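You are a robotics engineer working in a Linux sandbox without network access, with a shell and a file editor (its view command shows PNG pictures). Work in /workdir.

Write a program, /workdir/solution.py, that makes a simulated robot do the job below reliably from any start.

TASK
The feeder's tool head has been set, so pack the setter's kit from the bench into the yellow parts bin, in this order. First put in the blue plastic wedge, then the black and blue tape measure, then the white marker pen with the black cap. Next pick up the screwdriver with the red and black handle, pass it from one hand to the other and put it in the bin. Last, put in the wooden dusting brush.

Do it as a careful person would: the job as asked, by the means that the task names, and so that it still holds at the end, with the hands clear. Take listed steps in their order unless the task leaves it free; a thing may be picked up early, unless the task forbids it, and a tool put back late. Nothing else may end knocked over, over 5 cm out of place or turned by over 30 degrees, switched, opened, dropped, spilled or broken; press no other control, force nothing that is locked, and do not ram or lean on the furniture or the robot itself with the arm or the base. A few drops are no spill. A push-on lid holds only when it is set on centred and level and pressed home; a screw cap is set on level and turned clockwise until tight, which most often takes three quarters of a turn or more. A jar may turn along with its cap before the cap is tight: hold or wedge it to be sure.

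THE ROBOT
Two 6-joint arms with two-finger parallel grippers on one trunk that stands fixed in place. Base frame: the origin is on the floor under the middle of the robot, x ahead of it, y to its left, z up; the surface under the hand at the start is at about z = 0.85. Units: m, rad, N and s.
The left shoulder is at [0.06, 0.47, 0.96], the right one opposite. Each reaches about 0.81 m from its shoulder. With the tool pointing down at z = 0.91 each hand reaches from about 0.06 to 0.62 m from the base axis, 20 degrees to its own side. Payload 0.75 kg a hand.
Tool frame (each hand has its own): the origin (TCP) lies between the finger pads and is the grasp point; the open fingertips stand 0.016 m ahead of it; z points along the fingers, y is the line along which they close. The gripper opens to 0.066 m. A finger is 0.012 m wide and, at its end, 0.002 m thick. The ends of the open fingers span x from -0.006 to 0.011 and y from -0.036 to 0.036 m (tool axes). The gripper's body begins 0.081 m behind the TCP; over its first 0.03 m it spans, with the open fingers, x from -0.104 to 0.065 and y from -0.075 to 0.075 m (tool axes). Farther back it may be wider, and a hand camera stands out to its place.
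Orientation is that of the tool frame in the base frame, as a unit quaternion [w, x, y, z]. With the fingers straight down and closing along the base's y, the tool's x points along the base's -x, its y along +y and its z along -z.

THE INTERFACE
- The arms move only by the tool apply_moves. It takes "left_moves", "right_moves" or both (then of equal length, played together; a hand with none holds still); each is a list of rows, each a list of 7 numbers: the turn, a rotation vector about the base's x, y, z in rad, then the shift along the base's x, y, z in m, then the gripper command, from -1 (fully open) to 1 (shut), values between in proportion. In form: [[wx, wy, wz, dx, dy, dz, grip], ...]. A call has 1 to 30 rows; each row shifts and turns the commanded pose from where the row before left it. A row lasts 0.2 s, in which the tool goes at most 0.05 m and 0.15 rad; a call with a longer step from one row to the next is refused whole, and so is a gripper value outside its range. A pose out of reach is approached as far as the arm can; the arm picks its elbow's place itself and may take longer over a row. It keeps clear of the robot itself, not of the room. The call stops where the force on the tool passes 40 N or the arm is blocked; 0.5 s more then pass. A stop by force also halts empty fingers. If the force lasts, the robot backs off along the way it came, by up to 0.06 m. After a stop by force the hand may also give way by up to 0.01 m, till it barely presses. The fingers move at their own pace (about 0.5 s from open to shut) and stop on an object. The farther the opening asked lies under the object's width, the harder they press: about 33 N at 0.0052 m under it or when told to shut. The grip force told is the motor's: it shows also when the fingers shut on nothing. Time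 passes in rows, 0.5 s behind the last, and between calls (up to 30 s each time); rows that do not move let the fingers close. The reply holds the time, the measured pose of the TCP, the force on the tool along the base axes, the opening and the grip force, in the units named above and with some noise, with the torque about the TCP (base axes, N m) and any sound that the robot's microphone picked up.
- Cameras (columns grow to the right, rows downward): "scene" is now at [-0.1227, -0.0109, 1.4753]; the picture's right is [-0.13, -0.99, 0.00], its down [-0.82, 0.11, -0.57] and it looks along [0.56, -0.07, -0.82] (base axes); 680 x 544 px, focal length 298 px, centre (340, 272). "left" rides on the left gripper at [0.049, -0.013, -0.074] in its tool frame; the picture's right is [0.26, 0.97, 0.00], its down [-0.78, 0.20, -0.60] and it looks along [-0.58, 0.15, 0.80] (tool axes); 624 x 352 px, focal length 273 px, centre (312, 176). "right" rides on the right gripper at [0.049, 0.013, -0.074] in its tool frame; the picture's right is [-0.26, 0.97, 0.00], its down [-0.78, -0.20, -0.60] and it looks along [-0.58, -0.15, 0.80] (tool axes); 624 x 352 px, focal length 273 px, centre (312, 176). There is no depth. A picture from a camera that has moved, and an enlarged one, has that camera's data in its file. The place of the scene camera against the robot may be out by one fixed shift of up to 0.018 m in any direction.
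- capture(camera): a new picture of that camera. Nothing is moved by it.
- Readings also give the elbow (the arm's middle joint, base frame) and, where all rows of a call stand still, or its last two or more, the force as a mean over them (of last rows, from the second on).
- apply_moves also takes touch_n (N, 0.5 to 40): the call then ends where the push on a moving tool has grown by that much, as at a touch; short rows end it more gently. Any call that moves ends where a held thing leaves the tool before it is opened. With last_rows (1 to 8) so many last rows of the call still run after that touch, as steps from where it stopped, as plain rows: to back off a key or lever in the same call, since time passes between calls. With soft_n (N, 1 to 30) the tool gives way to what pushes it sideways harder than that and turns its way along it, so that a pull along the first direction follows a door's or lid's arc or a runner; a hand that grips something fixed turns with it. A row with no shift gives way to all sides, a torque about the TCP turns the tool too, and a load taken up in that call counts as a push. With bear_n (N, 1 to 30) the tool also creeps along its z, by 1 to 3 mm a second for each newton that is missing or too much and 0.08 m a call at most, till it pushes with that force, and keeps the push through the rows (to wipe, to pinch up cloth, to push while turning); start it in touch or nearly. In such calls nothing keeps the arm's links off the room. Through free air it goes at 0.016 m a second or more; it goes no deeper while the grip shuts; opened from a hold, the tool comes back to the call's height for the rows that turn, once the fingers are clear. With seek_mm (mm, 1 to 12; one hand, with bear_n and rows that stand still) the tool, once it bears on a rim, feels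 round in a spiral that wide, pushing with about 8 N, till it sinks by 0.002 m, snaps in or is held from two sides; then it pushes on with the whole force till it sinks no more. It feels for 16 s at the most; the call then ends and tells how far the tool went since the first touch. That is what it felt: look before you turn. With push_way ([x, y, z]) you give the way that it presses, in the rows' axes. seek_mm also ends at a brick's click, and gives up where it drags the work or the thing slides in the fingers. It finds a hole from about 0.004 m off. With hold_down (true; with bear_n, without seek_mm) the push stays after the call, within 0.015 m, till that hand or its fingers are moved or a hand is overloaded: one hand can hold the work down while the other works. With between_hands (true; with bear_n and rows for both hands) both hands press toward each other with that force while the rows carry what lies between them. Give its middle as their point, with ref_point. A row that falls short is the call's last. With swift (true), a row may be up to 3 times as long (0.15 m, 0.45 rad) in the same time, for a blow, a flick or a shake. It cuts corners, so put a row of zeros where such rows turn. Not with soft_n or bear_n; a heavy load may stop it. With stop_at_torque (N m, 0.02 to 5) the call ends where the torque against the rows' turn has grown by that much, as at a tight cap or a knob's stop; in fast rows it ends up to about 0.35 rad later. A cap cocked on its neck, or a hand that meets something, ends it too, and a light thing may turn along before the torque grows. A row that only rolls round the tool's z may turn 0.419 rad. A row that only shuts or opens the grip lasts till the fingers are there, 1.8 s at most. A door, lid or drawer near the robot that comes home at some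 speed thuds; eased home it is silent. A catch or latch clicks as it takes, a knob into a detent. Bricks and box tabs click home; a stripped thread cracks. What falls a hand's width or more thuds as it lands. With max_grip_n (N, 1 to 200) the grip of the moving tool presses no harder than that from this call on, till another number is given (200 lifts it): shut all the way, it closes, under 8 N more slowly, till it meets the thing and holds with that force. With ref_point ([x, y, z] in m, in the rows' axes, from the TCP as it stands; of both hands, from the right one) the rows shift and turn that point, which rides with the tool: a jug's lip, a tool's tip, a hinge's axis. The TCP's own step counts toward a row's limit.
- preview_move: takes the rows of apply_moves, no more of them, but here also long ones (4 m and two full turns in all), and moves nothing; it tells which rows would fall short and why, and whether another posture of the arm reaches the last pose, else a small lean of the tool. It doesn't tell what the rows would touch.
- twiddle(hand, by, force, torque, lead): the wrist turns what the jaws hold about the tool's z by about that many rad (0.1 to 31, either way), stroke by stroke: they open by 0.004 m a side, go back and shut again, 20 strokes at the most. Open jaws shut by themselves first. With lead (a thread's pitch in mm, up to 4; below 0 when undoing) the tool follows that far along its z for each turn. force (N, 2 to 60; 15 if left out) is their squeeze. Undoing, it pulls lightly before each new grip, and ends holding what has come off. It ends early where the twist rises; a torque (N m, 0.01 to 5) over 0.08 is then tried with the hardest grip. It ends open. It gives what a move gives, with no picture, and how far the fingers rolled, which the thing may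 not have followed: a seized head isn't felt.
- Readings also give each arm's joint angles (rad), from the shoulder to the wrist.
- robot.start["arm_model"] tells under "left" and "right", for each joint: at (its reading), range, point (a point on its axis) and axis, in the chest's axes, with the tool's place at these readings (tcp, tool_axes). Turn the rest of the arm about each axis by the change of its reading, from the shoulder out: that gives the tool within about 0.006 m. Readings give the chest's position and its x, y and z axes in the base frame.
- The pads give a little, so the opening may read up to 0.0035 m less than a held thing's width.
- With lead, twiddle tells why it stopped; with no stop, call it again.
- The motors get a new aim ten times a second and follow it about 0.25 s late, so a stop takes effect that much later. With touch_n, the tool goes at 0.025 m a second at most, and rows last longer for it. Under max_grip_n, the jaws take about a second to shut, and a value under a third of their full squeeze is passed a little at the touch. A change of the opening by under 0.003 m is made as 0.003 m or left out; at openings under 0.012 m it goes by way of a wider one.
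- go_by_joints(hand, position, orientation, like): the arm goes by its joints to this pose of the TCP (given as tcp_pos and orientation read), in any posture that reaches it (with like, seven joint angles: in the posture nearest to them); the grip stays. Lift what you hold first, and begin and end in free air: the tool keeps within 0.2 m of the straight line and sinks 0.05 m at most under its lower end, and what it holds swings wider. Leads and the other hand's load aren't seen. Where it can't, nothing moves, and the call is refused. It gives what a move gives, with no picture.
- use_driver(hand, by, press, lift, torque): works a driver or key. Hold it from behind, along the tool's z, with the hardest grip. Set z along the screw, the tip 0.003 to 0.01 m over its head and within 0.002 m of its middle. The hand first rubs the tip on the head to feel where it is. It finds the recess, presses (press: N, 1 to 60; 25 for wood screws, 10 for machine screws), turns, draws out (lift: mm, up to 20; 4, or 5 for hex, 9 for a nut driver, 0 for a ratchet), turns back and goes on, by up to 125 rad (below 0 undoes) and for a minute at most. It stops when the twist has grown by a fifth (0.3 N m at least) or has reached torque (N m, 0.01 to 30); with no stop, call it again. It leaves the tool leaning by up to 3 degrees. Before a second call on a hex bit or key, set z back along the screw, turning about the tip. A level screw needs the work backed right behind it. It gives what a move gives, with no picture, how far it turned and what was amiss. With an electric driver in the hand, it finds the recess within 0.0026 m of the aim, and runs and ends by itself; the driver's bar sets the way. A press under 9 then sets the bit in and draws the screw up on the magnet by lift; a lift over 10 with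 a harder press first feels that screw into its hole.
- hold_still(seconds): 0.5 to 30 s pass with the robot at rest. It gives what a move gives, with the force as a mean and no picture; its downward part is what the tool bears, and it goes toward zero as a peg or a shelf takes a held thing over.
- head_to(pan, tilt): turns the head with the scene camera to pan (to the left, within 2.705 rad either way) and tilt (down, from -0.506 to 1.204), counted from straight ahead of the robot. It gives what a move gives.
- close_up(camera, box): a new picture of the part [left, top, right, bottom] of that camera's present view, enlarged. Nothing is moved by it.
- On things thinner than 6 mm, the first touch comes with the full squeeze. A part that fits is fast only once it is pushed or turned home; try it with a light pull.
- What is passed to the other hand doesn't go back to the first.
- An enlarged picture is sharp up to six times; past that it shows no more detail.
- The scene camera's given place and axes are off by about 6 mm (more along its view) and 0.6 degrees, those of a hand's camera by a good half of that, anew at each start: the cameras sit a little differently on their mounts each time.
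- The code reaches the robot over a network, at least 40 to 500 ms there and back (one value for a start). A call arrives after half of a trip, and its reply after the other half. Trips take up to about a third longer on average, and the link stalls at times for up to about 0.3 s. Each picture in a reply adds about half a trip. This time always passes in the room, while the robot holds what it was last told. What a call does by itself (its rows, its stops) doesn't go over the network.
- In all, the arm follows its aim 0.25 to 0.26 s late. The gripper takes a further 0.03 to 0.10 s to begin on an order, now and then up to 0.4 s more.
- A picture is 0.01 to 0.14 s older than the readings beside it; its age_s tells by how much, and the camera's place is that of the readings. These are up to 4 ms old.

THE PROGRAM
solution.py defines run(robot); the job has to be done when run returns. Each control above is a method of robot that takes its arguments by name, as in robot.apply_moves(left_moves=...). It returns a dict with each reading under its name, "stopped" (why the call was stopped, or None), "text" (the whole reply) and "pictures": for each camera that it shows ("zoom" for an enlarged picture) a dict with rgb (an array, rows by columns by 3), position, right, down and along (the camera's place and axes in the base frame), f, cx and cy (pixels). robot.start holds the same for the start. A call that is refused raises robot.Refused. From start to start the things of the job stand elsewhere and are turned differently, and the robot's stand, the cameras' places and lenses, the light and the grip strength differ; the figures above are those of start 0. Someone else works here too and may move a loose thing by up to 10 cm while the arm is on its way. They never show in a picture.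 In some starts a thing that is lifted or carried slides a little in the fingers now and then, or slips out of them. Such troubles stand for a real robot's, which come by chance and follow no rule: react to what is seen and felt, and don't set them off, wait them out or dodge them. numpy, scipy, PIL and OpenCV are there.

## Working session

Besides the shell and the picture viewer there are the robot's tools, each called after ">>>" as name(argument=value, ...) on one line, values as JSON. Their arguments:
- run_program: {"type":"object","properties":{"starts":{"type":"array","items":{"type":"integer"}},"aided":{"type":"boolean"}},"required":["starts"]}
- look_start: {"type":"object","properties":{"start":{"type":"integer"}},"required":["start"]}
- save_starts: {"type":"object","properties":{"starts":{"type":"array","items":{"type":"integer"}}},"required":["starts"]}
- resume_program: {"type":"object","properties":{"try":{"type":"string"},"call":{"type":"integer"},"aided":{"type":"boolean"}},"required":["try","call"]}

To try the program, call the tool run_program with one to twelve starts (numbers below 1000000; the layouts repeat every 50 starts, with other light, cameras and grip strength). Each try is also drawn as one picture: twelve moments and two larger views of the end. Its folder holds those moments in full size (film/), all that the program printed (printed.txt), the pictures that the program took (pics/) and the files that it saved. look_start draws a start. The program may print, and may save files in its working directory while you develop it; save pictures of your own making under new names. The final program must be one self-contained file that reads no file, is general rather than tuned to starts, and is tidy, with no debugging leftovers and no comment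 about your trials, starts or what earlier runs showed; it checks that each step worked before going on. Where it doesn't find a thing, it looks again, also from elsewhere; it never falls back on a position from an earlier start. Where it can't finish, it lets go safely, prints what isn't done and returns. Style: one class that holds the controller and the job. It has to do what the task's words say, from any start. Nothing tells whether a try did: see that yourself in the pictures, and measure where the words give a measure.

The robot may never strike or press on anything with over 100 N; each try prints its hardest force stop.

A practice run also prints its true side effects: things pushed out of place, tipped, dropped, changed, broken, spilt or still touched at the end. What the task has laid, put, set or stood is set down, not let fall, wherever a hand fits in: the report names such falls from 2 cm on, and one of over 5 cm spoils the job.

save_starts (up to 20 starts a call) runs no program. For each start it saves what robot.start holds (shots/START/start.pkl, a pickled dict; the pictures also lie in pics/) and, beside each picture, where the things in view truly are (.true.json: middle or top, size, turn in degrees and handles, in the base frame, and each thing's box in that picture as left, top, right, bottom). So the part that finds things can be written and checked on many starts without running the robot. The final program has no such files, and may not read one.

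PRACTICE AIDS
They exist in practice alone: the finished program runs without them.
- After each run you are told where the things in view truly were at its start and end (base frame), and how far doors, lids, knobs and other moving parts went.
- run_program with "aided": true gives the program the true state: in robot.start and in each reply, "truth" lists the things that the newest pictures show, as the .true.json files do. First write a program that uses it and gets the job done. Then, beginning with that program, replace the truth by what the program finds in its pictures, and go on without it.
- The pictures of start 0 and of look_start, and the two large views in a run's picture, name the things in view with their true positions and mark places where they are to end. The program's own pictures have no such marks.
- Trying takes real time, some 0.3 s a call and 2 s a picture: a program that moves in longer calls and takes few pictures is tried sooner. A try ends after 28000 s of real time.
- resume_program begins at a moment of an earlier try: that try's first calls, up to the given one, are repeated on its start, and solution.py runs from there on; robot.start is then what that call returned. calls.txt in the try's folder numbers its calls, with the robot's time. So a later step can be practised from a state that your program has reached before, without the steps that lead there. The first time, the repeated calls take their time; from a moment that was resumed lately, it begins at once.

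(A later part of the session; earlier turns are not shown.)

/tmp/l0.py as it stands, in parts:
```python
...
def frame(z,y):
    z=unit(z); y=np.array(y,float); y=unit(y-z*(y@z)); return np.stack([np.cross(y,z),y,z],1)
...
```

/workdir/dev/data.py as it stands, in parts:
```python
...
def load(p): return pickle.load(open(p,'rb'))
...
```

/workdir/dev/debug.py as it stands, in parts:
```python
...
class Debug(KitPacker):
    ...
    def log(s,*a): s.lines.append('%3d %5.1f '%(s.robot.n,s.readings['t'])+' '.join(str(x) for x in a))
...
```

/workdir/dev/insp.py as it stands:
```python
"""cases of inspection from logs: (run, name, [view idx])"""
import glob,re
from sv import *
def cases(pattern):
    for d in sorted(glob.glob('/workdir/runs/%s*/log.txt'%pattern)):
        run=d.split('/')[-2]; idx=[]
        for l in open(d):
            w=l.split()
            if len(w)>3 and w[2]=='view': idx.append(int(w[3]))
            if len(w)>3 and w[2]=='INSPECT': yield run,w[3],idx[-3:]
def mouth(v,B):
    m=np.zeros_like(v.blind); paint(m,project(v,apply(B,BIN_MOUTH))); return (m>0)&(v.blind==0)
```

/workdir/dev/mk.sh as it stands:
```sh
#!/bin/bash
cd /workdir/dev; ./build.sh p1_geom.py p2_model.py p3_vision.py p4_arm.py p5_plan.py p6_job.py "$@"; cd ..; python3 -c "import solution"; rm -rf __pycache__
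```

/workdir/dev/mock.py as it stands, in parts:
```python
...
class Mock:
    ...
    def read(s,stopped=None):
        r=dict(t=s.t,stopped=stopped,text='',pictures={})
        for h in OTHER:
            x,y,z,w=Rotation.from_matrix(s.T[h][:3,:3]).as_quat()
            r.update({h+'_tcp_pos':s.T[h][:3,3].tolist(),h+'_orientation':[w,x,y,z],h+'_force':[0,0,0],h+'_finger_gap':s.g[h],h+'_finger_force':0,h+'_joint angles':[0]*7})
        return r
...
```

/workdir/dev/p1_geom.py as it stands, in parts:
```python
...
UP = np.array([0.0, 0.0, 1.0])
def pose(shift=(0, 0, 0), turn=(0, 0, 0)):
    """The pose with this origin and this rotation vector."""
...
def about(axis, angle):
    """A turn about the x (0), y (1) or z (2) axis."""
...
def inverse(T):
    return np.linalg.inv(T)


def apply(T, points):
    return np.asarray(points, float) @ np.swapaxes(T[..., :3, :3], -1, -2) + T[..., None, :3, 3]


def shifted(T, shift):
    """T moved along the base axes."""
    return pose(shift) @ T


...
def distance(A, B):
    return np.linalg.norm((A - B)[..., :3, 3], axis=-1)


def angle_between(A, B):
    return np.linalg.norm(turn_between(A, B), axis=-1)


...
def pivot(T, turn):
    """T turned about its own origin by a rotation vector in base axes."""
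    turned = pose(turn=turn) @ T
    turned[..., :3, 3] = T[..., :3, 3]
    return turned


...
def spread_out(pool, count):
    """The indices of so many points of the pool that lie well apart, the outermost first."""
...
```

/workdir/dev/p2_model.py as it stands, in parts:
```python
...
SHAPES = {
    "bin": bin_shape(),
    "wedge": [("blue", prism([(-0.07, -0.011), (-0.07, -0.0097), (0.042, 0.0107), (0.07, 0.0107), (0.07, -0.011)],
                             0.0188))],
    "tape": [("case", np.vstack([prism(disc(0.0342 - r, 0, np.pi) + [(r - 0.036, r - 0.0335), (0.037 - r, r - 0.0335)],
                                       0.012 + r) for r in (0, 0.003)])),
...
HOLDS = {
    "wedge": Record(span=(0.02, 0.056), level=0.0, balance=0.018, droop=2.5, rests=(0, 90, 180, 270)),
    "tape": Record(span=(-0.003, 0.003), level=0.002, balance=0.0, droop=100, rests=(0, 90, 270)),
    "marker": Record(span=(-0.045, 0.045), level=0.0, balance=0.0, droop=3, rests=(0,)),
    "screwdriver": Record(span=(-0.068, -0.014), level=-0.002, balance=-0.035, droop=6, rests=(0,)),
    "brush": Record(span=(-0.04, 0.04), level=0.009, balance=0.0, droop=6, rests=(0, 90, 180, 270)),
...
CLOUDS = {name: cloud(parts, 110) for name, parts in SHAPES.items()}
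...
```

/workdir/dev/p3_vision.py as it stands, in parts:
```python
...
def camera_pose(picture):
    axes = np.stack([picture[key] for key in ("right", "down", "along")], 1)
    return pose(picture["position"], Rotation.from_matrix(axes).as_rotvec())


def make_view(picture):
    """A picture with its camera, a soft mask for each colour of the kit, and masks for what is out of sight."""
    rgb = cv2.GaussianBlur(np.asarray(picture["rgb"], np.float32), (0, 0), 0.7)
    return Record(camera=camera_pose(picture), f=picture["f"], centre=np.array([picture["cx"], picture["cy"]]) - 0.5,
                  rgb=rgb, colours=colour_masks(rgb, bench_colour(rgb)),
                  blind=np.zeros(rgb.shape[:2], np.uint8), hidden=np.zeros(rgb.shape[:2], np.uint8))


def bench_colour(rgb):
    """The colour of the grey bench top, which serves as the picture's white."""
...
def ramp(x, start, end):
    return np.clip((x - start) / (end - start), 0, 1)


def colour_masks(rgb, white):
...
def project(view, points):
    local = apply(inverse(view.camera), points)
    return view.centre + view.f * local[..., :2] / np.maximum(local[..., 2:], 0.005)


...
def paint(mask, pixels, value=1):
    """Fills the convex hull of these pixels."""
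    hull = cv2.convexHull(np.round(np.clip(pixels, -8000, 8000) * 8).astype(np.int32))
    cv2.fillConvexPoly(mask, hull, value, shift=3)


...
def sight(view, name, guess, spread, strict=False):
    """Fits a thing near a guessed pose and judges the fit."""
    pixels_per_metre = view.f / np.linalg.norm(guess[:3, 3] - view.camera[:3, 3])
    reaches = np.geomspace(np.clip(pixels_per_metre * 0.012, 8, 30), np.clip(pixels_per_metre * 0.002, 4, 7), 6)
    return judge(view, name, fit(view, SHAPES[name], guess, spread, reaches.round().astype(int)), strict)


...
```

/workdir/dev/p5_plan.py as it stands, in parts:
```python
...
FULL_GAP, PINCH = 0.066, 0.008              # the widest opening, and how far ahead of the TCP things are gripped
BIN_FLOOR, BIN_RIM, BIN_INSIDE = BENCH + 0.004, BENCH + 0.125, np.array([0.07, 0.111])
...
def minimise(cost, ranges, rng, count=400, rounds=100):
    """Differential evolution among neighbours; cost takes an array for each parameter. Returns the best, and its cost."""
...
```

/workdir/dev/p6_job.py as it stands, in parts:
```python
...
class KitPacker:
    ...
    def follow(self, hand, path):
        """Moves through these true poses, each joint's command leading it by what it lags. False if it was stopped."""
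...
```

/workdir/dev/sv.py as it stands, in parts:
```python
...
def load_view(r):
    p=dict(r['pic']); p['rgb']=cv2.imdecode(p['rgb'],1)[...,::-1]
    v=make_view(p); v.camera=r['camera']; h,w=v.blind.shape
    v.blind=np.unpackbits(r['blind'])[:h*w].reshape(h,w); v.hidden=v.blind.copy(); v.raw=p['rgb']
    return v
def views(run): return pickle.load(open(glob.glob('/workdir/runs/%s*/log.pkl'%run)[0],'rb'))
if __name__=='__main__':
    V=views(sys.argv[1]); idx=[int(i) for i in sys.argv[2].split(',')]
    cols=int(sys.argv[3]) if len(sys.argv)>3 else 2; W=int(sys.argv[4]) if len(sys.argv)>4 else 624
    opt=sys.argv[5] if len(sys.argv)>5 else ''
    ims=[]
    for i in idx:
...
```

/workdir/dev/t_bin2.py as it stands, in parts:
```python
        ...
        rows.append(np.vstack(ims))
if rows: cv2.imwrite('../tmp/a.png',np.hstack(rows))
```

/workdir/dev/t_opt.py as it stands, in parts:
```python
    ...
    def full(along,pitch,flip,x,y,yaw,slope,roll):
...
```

```bash
cd /workdir/dev; python3 - <<'EOF'
s=open('p3_vision.py').read()
s=s.replace('''def make_view(picture):
    """A picture with its camera, a soft mask for each colour of the kit, and masks for what is out of sight."""
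    rgb = cv2.GaussianBlur(np.asarray(picture["rgb"], np.float32), (0, 0), 0.7)
    return Record(camera=camera_pose(picture), f=picture["f"], centre=np.array([picture["cx"], picture["cy"]]) - 0.5,
                  rgb=rgb, colours=colour_masks(rgb, bench_colour(rgb)),
''','''def make_view(picture, whites):
    """A picture with its camera, a soft mask for each colour of the kit, and masks for what is out of sight.

    whites gathers the bench's colour in this camera's pictures, for those that show little of the bench.
    """
    rgb = cv2.GaussianBlur(np.asarray(picture["rgb"], np.float32), (0, 0), 0.7)
    whites.append(bench_colour(rgb))
    white = np.median(whites, axis=0)
    white *= np.clip(whites[-1].sum() / white.sum(), 0.85, 1.15)
    return Record(camera=camera_pose(picture), f=picture["f"], centre=np.array([picture["cx"], picture["cy"]]) - 0.5,
                  rgb=rgb, white=white, colours=colour_masks(rgb, white),
''')
open('p3_vision.py','w').write(s)
s=open('sv.py').read()
s=s.replace("v=make_view(p);","v=make_view(p,list(r.get('whites',[])));")
s=s.replace("def views(run): return pickle.load(open(glob.glob('/workdir/runs/%s*/log.pkl'%run)[0],'rb'))",'''def views(run):
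    V=pickle.load(open(glob.glob('/workdir/runs/%s*/log.pkl'%run)[0],'rb')); W={}
    for r in V:
        w=W.setdefault(r['source'],[]); r['whites']=list(w)
        if len(w)<12: w.append(bench_colour(cv2.GaussianBlur(cv2.imdecode(r['pic']['rgb'],1)[...,::-1].astype(np.float32),(0,0),.7)))
    return V''')
open('sv.py','w').write(s)
EOF
cat > p5b_bin.py <<'EOF'
from p5_plan import *
#---8<---


# ---------------------------------------------------------------- matching by area
# In the bin and between the fingers, things hide and tint each other, and their outlines are hard to follow.

# How each colour shows there: middle and spread of log(red / green), log(green / blue) and log(brightness).
TINTS = {"yellow": ((0.2, 0.95, -0.4), (0.09, 0.28, 0.55)), "blue": ((-0.24, -0.33, -0.85), (0.13, 0.14, 0.5)),
         "dark": ((0.08, 0.15, -1.55), (0.1, 0.2, 0.45)), "white": ((0.07, 0.15, -0.35), (0.06, 0.18, 0.35)),
         "wood": ((0.27, 0.4, -0.15), (0.06, 0.13, 0.3)), "red": ((0.85, 0.2, -0.4), (0.22, 0.25, 0.5))}
LAYERS = [*TINTS, "case", "steel"]


def tint_layers(view):
    """For each colour in LAYERS, how likely each pixel is to have it."""
    r, g, b = np.moveaxis(np.log((view.rgb + 6) / (view.white + 6)), -1, 0)
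    tint = np.dstack([r - g, g - b, np.max([r, g, b], 0)])
    odds = np.array([(1 + (((tint - middle) / spread) ** 2).sum(-1) / 5) ** -4 for middle, spread in TINTS.values()])
    layers = dict(zip(TINTS, odds / odds.sum(0)))
    layers.update(case=layers["dark"] + 0.8 * layers["blue"], steel=0.8 - 0.5 * layers["yellow"])
    return np.array([layers[colour] for colour in LAYERS], np.float32)


def skin(parts, count):
    """Patches that cover a shape: their middles, their outward normals scaled by their areas, and their layers."""
    rng, hulls, patches = np.random.default_rng(0), [ConvexHull(points) for _, points in parts], []
    for (colour, points), hull in zip(parts, hulls):
        faces = points[hull.simplices]
        areas = np.linalg.norm(np.cross(faces[:, 1] - faces[:, 0], faces[:, 2] - faces[:, 0]), axis=1)
        face = rng.choice(len(faces), int(hull.area * 6e5), p=areas / areas.sum())
        spots = np.einsum("nk,nki->ni", rng.dirichlet([1, 1, 1], len(face)), faces[face])
        bare = np.ones(len(spots), bool)
        for other in hulls:
            bare &= (other is hull) | ((spots @ other.equations[:, :3].T + other.equations[:, 3]).max(1) > 1e-4)
        patches.append(np.c_[spots, hull.equations[face, :3], np.full(len(face), LAYERS.index(colour))][bare])
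    patches = np.vstack(patches).astype(np.float32)
    chosen = patches[spread_out(patches[:, :6] * [1, 1, 1, 0.002, 0.002, 0.002], count)]
    share = np.bincount(cKDTree(chosen[:, :3]).query(patches[:, :3])[1], minlength=count) / len(patches)
    return Record(points=chosen[:, :3], normals=np.float32(4 * share[:, None]) * chosen[:, 3:6],
                  layers=chosen[:, 6].astype(int))


SKINS = {name: skin(SHAPES[name], 400) for name in HOLDS}


def silhouette(view, T, parts):
    mask = np.zeros_like(view.blind)
    for points in (before_lens(view, T, points) for _, points in parts):
        if len(points):
            paint(mask, project(view, apply(T, points)))
    return mask


def backdrop(view, things):
    """For each pixel: how deep it sees among these things, and what a patch of each colour would add to them."""
    depth, explained = np.where(view.hidden > 0, 0, np.inf), view.ground.copy()
    for T, (colour, points) in ((T, part) for name, T in things for part in SHAPES[name]):
        rows, columns = np.nonzero(silhouette(view, T, [(colour, points)]))
        rays = np.c_[(np.c_[columns, rows] - view.centre) / view.f, np.ones(len(rows))]
        faces = ConvexHull(apply(inverse(view.camera) @ T, points)).equations
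        faces = faces[faces[:, 3] > 0]
        reach = (faces[:, 3] / np.maximum(-rays @ faces[:, :3].T, 1e-3)).max(1, initial=0)
        nearer = tuple(index[reach < depth[rows, columns]] for index in (rows, columns))
        explained[nearer] = view.layers[LAYERS.index(colour)][nearer]
        depth[rows, columns] = np.minimum(reach, depth[rows, columns])
    depth[[0, -1]] = depth[:, [0, -1]] = 0
    return Record(depth=depth.astype(np.float32), gain=view.layers - explained)


def gain(view, back, name, poses):
    """How much of a view a thing explains at these poses, in units of its mean silhouette at the view's range."""
    patches, T = SKINS[name], (inverse(view.camera) @ poses)[..., :3, :].astype(np.float32)
    points, normals = T[..., :3] @ patches.points.T + T[..., 3:], T[..., :3] @ patches.normals.T
    far = np.maximum(points[:, 2], 0.02)
    column, row = (np.clip(view.f * points[:, i] / far + float(view.centre[i]) + 0.5, 0, size - 1).astype(int)
                   for i, size in enumerate(back.depth.shape[::-1]))
    area = np.maximum(-(points * normals).sum(1), 0) / far ** 3 * view.range ** 2
    return (area * back.gain[patches.layers, row, column] * ramp(back.depth[row, column] - far, -0.004, 0.004)).sum(1)


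def lay(views, B, name, contents, rng):
    """The pose in the bin B at which a thing best explains the views, the other contents staying; and how well."""
    last, others = contents[name], [(other, B @ T) for other, T in contents.items() if other != name]
    backs = [backdrop(view, others) for view in views]

    def placed(*steps):
        x, y, lift, yaw, slope, roll = np.array(steps) ** 3
        T = pivot(shifted(last, np.stack([0.1 * x, 0.18 * y, 0 * x], -1)), np.outer(np.pi * yaw, UP))
        T = T @ about(1, 1.5 * slope) @ about(0, np.pi * roll)
        points = apply(T, CLOUDS[name][:30])
        T[:, 2, 3] += 0.05 * lift + BIN_FLOOR - B[2, 3] - points[..., 2].min(1)
        return T, np.maximum(np.abs(points[..., :2]).max(1) - BIN_INSIDE, 0).sum(1)

    def explained(T):
        return sum(gain(view, back, name, B @ T) for view, back in zip(views, backs))

    def cost(*steps):
        T, outside = placed(*steps)
        return 30 * outside + 4 * T[:, 2, 3] + 2 * distance(T, last) + 0.02 * angle_between(T, last) - explained(T)

    best = placed(*minimise(cost, [(-1, 1), (-1, 1), (0, 1), (-1, 1), (-1, 1), (-1, 1)], rng, 150, 50)[0][:, None])[0]
    return best[0], explained(best)[0]


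def seat(view, name, hold, others, rng):
    """How a thing that was held like this now sits between the fingers, going by a view in the tool's frame."""
    back = backdrop(view, others)

    def placed(*steps):
        slide, sink, swing = np.array(steps) * np.abs(steps)
        moved = pose(PINCH * UP + np.stack([0.04 * slide, 0 * slide, 0.012 * sink], -1)) @ about(1, 1.4 * swing)
        return moved @ pose(-PINCH * UP) @ hold

    def cost(*steps):
        return np.square(steps).T @ PRIOR - gain(view, back, name, placed(*steps))

    best = placed(*minimise(cost, [(-1, 1)] * 3, rng, 60, 25)[0][:, None])
    return best[0], gain(view, back, name, np.array([best[0], hold]))
PRIOR=[0.15,0.1,0.1]
EOF
cat > t_hold.py <<'EOF'
import sys,time
from insp import *
from p5b_bin import *
np.set_printoptions(precision=3,suppress=True,linewidth=200)
rng=np.random.default_rng(0); ims=[]; errs={}
for d in sorted(glob.glob('/workdir/runs/%s*/log.txt'%sys.argv[1])):
    run=d.split('/')[-2]; V=views(run); prev=None
    for l in open(d):
        w=l.split()
        if len(w)>3 and w[2]=='view': i=int(w[3])
        if len(w)>3 and w[2] in('PICK','offer'): prev=None
        if not(len(w)>3 and w[2]=='hold' and (sys.argv[2]=='all' or w[3] in sys.argv[2])): continue
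        r=V[i]; h=r['source']; name,H0=r['held'][h]; T=r['tools'][h]
        if prev is None: prev=H0
        v=load_view(r); v.camera=r['mount']; v.layers=tint_layers(v); v.range=.08; I=inverse(T); B=r['poses']['bin']
        sil=cv2.erode(silhouette(v,I@B,SHAPES['bin']),np.ones((15,15)))>0
        y,wh=v.layers[0],v.layers[3]
        v.ground=np.where(sil,np.maximum(y,.3),np.maximum(y+wh,.5))
        H,g=seat(v,name,prev,[(k,I@B@P) for k,P in r['packed'].items() if 0],rng)
        t=r['truth'].get(name); e=lambda X:np.round(1000*T[:3,:3].T@((T@X)[:3,3]-t['centre'])).astype(int)
        old=[s for s in r['seen'] if s[0]==name]; Ho=max(old,key=lambda s:s[4]); Ho=Ho[3] if Ho[4]>.4 else H0
        dif=np.degrees(angle_between(H,Ho)); fresh='ERR' in l
        if fresh: errs.setdefault(name,[]).append([np.linalg.norm(e(X)[[0,2]]) for X in(Ho,H)])
        if dif>6 or distance(H,Ho)>.005:
            print(run[4:],i,name[:3],w[4],'old',e(Ho) if fresh else '','new',e(H) if fresh else '','dif %.0f'%dif,'g %.2f %.2f'%tuple(g))
            im=np.ascontiguousarray(v.raw[...,::-1])
            for X,col in((Ho,(0,0,255)),(H,(0,255,0))):
                for c,p in SHAPES[name]:
                    p=before_lens(v,X,p)
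                    if len(p): cv2.polylines(im,[cv2.convexHull((project(v,apply(X,p))*8).astype(np.int32))],True,col,1,cv2.LINE_AA,3)
            im=im[:,130:480].copy(); cv2.putText(im,'%s %d'%(run[4:],i),(3,14),0,.5,(0,255,255),1); ims.append(cv2.resize(im,(280,282),interpolation=cv2.INTER_AREA))
for n,e in errs.items(): print(n,len(e),'mean',np.mean(e,0).round(1),'max',np.max(e,0).round(1))
ims=ims[:18]; ims+=[ims[0]*0]*(-len(ims)%6); cv2.imwrite('../tmp/a.png',np.vstack([np.hstack(ims[k:k+6]) for k in range(0,len(ims),6)]))
EOF
python3 t_hold.py 017 marker
```

```text
start13 44 mar q0.77 old [  7   1 -16] new [0 1 4] dif 30 g 0.15 0.13
start13 46 mar q0.83 old [ 0 -2 -2] new [-2 -1  3] dif 5 g 0.10 0.06
start13 53 mar q0.53 old [ 4 -1  6] new [ 6 -2  1] dif 3 g 0.28 0.26
start5 37 mar q0.00 old [-3  1 25] new [ 0  1 -4] dif 53 g 0.29 0.02
start5 39 mar q0.00 old [-3  0 24] new [0 0 1] dif 45 g -0.02 -0.14
start5 40 mar q0.16 old [-2 -1 24] new [ 2 -1 -1] dif 49 g 0.04 -0.08
start5 42 mar q0.00 old [-2 -1 25] new [-1 -1 -2] dif 51 g 0.24 -0.02
start6 44 mar q0.59 old [-3  0  7] new [ 1 -1  0] dif 13 g 0.28 0.20
start7 42 mar q0.00 old [11  7 17] new [ 34   7 -19] dif 59 g 1.88 -0.04
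start9 54 mar q0.73 old [ 0 -1  5] new [ 3 -1 -2] dif 11 g 0.03 0.02
start9 56 mar q0.00 old [ 4 -1 21] new [ 3 -1 -4] dif 49 g 0.28 -0.02
marker 28 mean [8.7 4.8] max [25.2 38.9]
```

View /workdir/tmp/a.png

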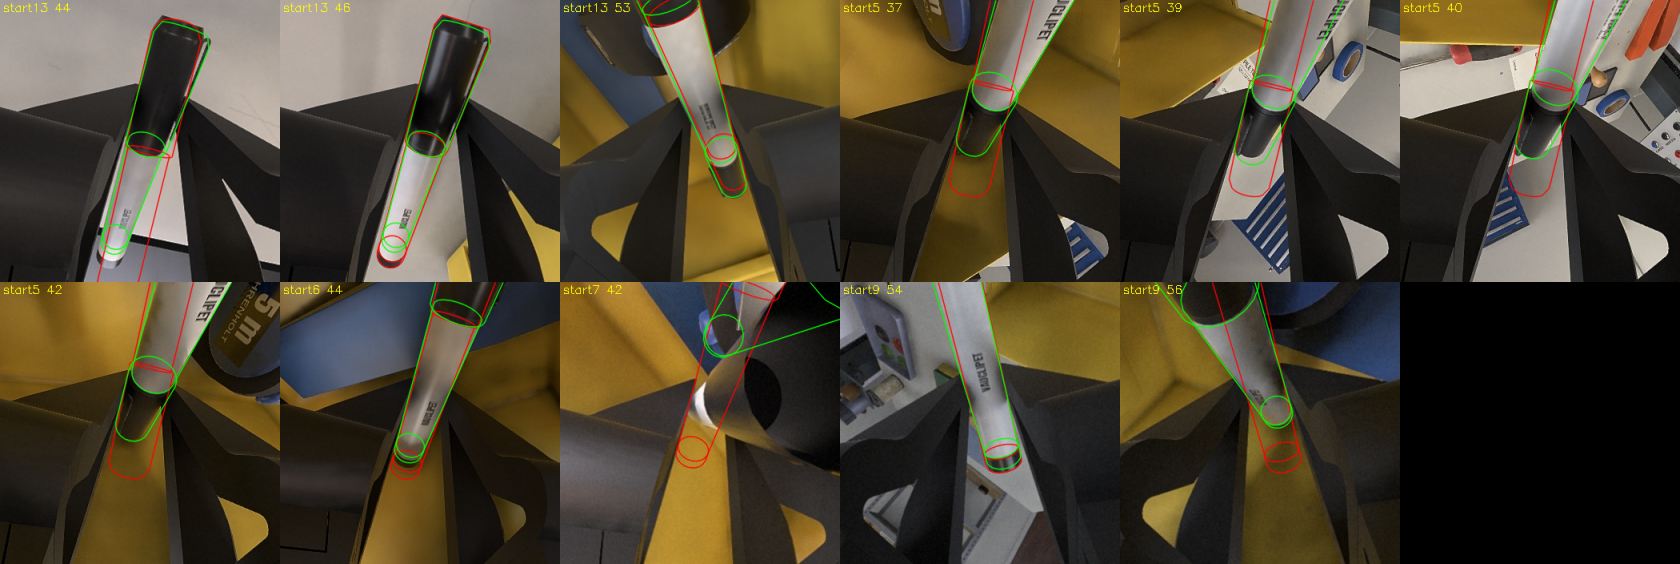

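```bash
cd /workdir/dev; python3 t_hold.py 017 'wedge tape screwdriver brush'
```

```text
start13 33 tap q0.54 old [-1  0 -6] new [-2 -1 -1] dif 1 g 0.14 0.14
start13 34 tap q0.69 old [-1 -4 -8] new [-3 -5  0] dif 2 g 0.16 0.16
start13 36 tap q0.73 old [ 0 -3 -7] new [-1 -3  2] dif 0 g 0.27 0.26
start13 66 scr q0.88 old [-6  0  4] new [-2  0  1] dif 4 g 0.16 0.15
start13 68 scr q0.88 old [ 6 -3  2] new [10 -3 -1] dif 4 g 0.16 0.15
start13 73 scr q0.64 old [-5  1 -7] new [-4  0  0] dif 6 g 0.45 0.39
start4 25 tap q0.56 old [2 7 1] new [0 7 1] dif 8 g 0.30 0.25
start4 26 tap q0.61 old [ 8  4 -4] new [ 9  4 -4] dif 17 g 0.26 0.22
start4 28 tap q0.56 old [ 7  4 -3] new [ 7  4 -2] dif 8 g 0.36 0.32
start5 23 tap q0.82 old [ 4 -5 -5] new [ 1 -6  1] dif 5 g 0.12 0.11
start5 24 tap q0.79 old [  1   2 -11] new [-2  2 -5] dif 5 g 0.14 0.11
start5 26 tap q0.82 old [ 0  1 -9] new [-3  0 -3] dif 5 g 0.27 0.26
start5 52 scr q0.78 old [1 5 4] new [5 6 2] dif 6 g 0.20 0.20
start5 57 scr q0.72 old [ 2 -6 -6] new [-14  -5 -21] dif 21 g 0.78 0.21
start5 61 scr q0.72 old [ 0  1 -7] new [-13   2 -25] dif 26 g 0.57 0.16
start5 65 scr q0.76 old [ 2  0 -5] new [-17   0 -28] dif 46 g 0.32 0.20
start5 68 scr q0.29 old [ 5 -6 -4] new [-12  -6 -29] dif 45 g 0.72 0.23
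start5 76 scr q0.74 old [ 2  0 -5] new [1 0 0] dif 3 g 0.25 0.23
start5 77 scr q0.64 old [ 2 -7 -7] new [ 1 -7 -6] dif 6 g 0.21 0.17
start5 79 scr q0.79 old [ 3 -7 -5] new [-13  -7 -39] dif 47 g 0.68 0.29
start5 81 scr q0.70 old [ 4 -6 -6] new [ 3 -6 -6] dif 7 g 0.22 0.18
start5 82 scr q0.79 old [ 3 -5 -8] new [ 2 -5 -8] dif 7 g 0.24 0.21
start5 84 scr q0.18 old [ 3 -5 -6] new [ -6  -5 -42] dif 49 g 0.61 0.32
start5 92 bru q0.82 old [ 4 -5 -2] new [ 0 -4  0] dif 2 g 0.06 0.03
start5 94 bru q0.78 old [ 8 -5 -8] new [ 4 -5 -5] dif 1 g 0.02 -0.04
start5 112 bru q0.99 old [ 3  4 -3] new [0 4 3] dif 6 g 0.13 0.12
start5 114 bru q0.96 old [ 2  2 -5] new [-1  2  0] dif 5 g 0.08 0.08
start5 115 bru q0.99 old [ 4 -2 -5] new [-12  -2 -52] dif 70 g 0.00 -0.14
start5 117 bru q1.00 old [ 4 -3 -4] new [-2 -3 -3] dif 3 g -0.04 -0.05
start6 16 wed q0.74 old [-5  1  2] new [ 1  2 -1] dif 1 g 0.23 0.22
start6 30 tap q0.73 old [ 2  2 -2] new [-3  2  1] dif 14 g 0.13 0.11
start6 31 tap q0.79 old [ 1 -3 -5] new [-2 -4 -2] dif 15 g 0.23 0.20
start6 33 tap q0.61 old [-7 -3  2] new [-2 -4 -2] dif 19 g 0.25 0.22
start7 31 tap q0.57 old [ 2  5 -3] new [ 1  5 -2] dif 9 g 0.21 0.20
start7 57 scr q0.06 old [-1  1 -6] new [-2  2 -1] dif 6 g 0.23 0.07
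start7 79 bru q0.67 old [ 3 -7 -2] new [ 9 -7  7] dif 18 g 0.17 0.09
start7 81 bru q0.67 old [ 3 -6 -1] new [38 -6 10] dif 34 g 0.11 -0.07
start7 83 bru q0.97 old [-5  4 -2] new [-1  4  4] dif 5 g 0.10 -0.07
start7 90 bru q0.68 old [ 2 -2  3] new [ 5 -2 12] dif 10 g 0.22 0.14
start9 35 tap q0.72 old [ 2 -1  0] new [ 0 -2  2] dif 13 g 0.31 0.30
start9 71 scr q0.76 old [-2  8  7] new [-4  6 11] dif 1 g 0.38 0.37
start9 79 bru q0.72 old [ 9 -3  5] new [ 5 -3  1] dif 5 g 0.06 0.06
wedge 22 mean [17.5 17.3] max [241.  240.6]
tape 18 mean [5.3 3.3] max [11.   9.8]
screwdriver 43 mean [6.1 9.3] max [11.  42.4]
brush 42 mean [4.1 5.7] max [11.3 53.4]
```

View /workdir/tmp/a.png

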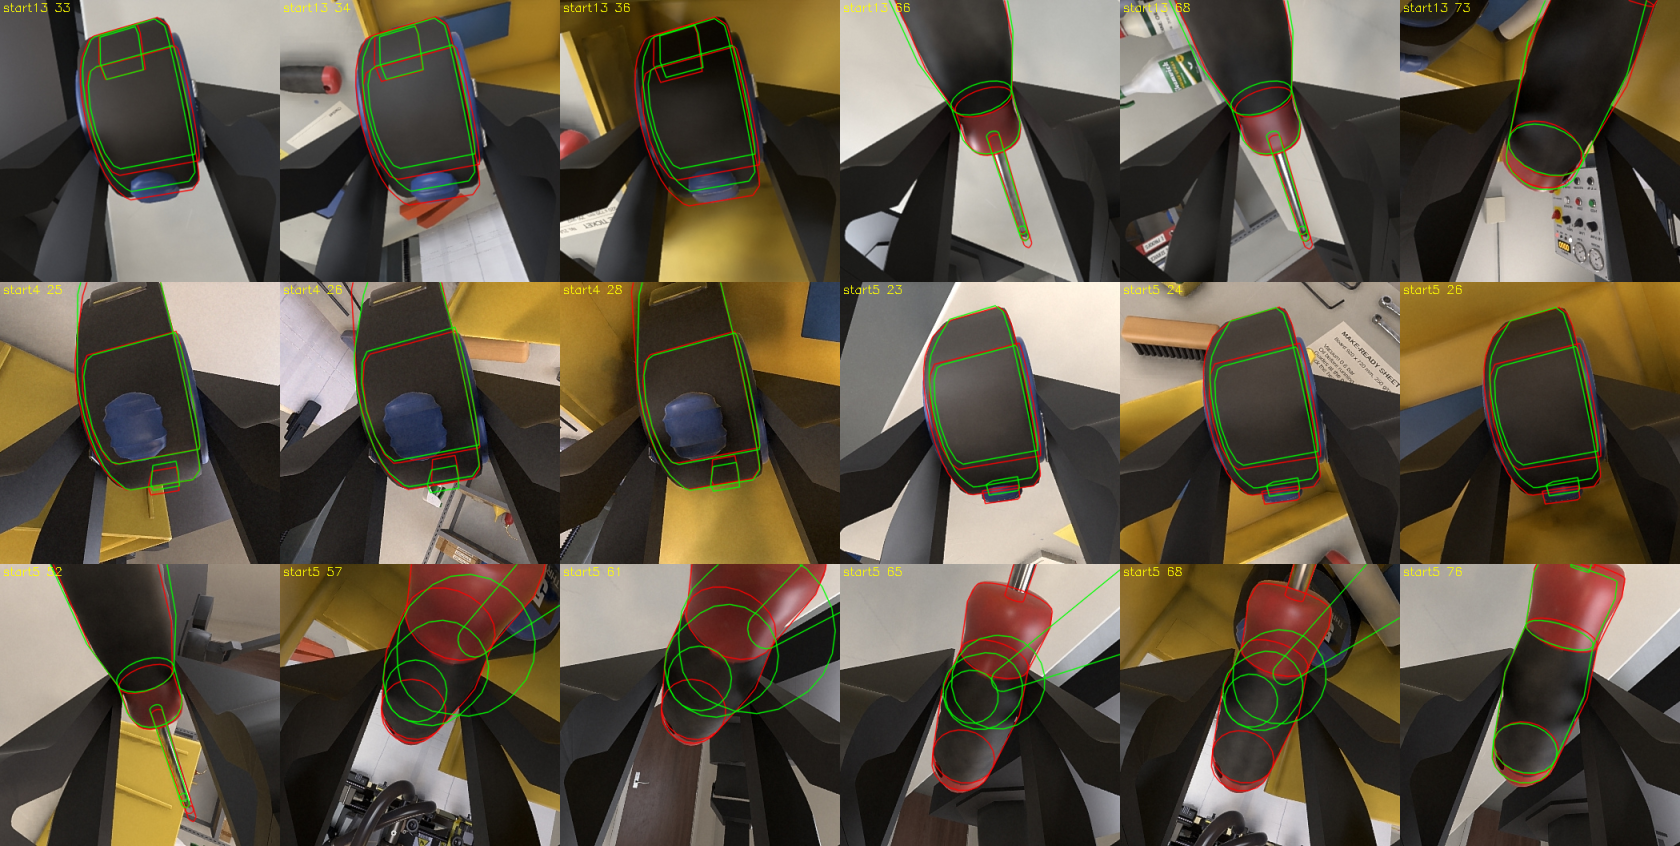

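```bash
cd /workdir/dev; python3 - <<'EOF'
s=open('p5b_bin.py').read()
s=s.replace("area = np.maximum(-(points * normals).sum(1), 0) / far ** 3 * view.range ** 2","area = np.maximum(-(points * normals).sum(1), 0) / np.maximum(far, 0.055) ** 3 * view.range ** 2")
s=s.replace('steel=0.8 - 0.5 * layers["yellow"])','steel=0.5 + 0 * r)')
open('p5b_bin.py','w').write(s)
s=open('t_hold.py').read()
s=s.replace("if dif>6 or distance(H,Ho)>.005:","if name!='tape' and (dif>12 or distance(H,Ho)>.009):")
s=s.replace("        if fresh: errs","        fresh=fresh and np.abs(e(Ho)).max()<100\n        if fresh: errs")
open('t_hold.py','w').write(s)
EOF
python3 t_hold.py 01[67] all
```

```text
Traceback (most recent call last):
  File "/workdir/dev/t_hold.py", line 7, in <module>
    run=d.split('/')[-2]; V=views(run); prev=None
                            ~~~~~^^^^^
  File "/workdir/dev/sv.py", line 12, in views
    w=W.setdefault(r['source'],[]); r['whites']=list(w)
                   ~^^^^^^^^^^
KeyError: 'source'
```

View /workdir/tmp/a.png

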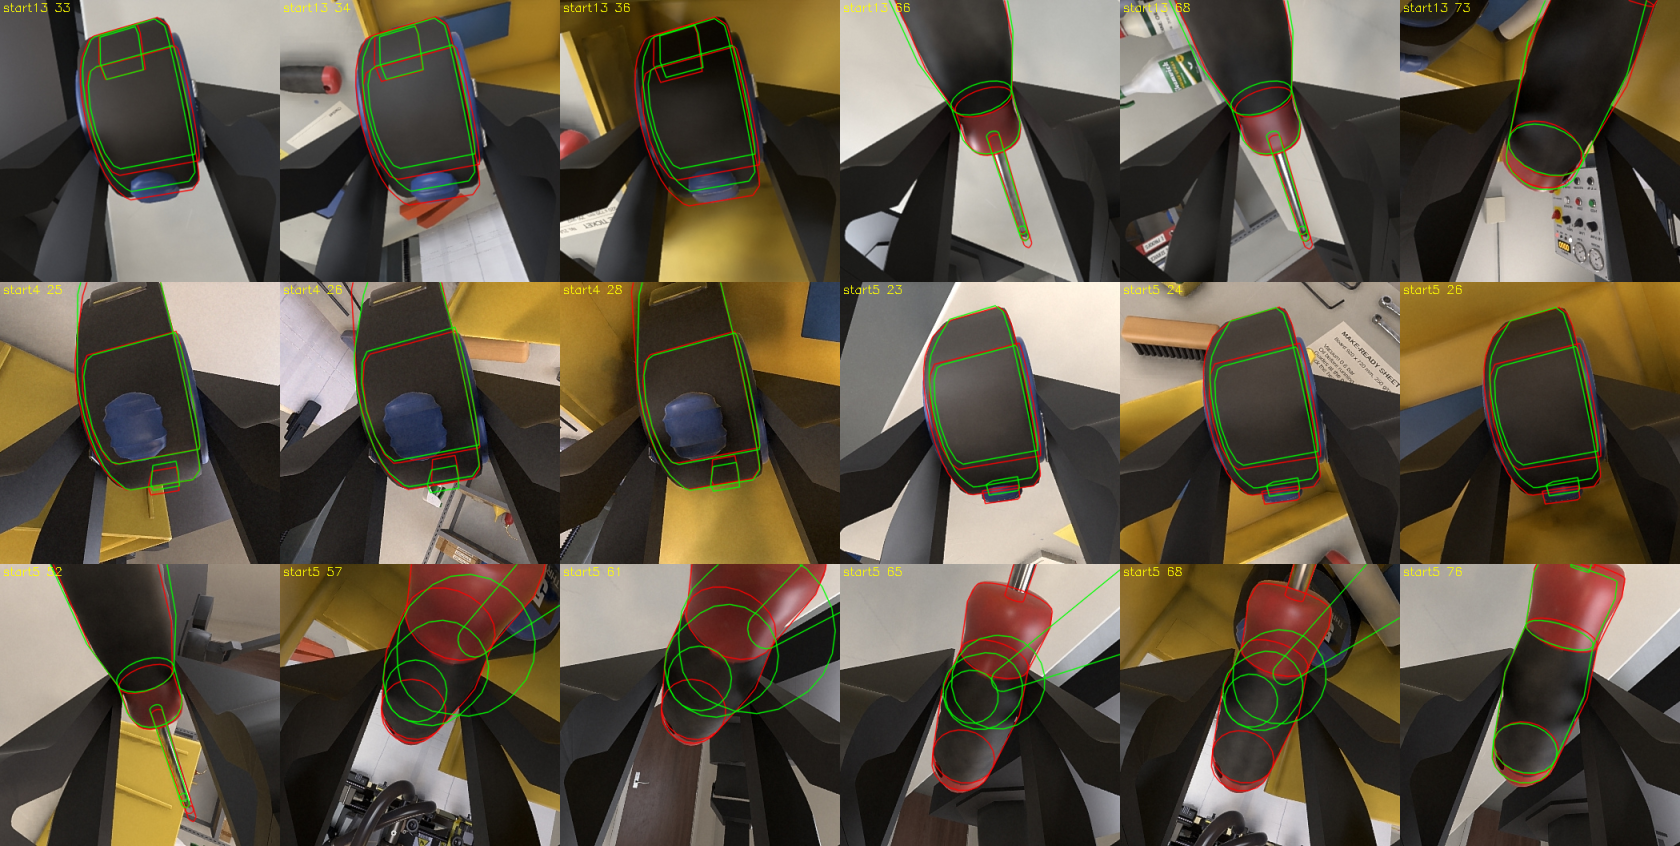

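```bash
cd /workdir/dev; python3 - <<'EOF'
s=open('p5b_bin.py').read()
s=s.replace('LAYERS = [*TINTS, "case", "steel"]','LAYERS = [*TINTS, "case"]')
s=s.replace('''    layers.update(case=layers["dark"] + 0.8 * layers["blue"], steel=0.5 + 0 * r)
    return np.array([layers[colour] for colour in LAYERS], np.float32)''','''    return np.array([*layers.values(), layers["dark"] + 0.8 * layers["blue"]], np.float32)''')
s=s.replace("SKINS = {name: skin(SHAPES[name], 400) for name in HOLDS}",'''TINTED = {name: [part for part in SHAPES[name] if part[0] in LAYERS] for name in HOLDS}
SKINS = {name: skin(parts, 400) for name, parts in TINTED.items()}''')
s=s.replace("for name, T in things for part in SHAPES[name]):","for name, T in things for part in TINTED[name]):")
open('p5b_bin.py','w').write(s)
EOF
python3 t_hold.py 017 all
```

```text
start13 44 mar q0.77 old [  7   1 -16] new [0 1 4] dif 30 g 0.15 0.13
start5 37 mar q0.00 old [-3  1 25] new [-1  1 -3] dif 53 g 0.25 0.02
start5 39 mar q0.00 old [-3  0 24] new [0 0 1] dif 45 g -0.02 -0.14
start5 40 mar q0.16 old [-2 -1 24] new [ 2 -1  0] dif 47 g 0.03 -0.08
start5 42 mar q0.00 old [-2 -1 25] new [-1 -1 -1] dif 50 g 0.21 -0.02
start5 57 scr q0.72 old [ 2 -6 -6] new [ 1 -5  6] dif 11 g 0.33 0.23
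start5 59 scr q0.80 old [ 2 -6 -5] new [-3 -5  6] dif 10 g 0.23 0.10
start5 61 scr q0.72 old [ 0  1 -7] new [-2  2 11] dif 17 g 0.29 0.17
start5 115 bru q0.99 old [ 4 -2 -5] new [-12  -2 -52] dif 69 g 0.00 -0.14
start6 44 mar q0.59 old [-3  0  7] new [ 1 -1  0] dif 13 g 0.28 0.20
start7 42 mar q0.00 old [11  7 17] new [ 4  7 -1] dif 38 g 0.09 -0.04
start7 79 bru q0.67 old [ 3 -7 -2] new [ 7 -7  6] dif 13 g 0.16 0.05
start7 90 bru q0.68 old [ 2 -2  3] new [ 5 -2 12] dif 10 g 0.19 0.08
start9 56 mar q0.00 old [ 4 -1 21] new [ 1 -1 -1] dif 45 g 0.21 -0.02
start9 88 bru q0.98 old [1 0 0] new [1 0 9] dif 20 g 0.12 0.10
wedge 20 mean [4.3 4.3] max [13.   9.8]
tape 18 mean [5.3 3.3] max [11.   9.8]
marker 28 mean [8.7 3.4] max [25.2  8. ]
screwdriver 43 mean [6.1 5.5] max [11. 13.]
brush 42 mean [4.1 5.1] max [11.3 53.4]
```

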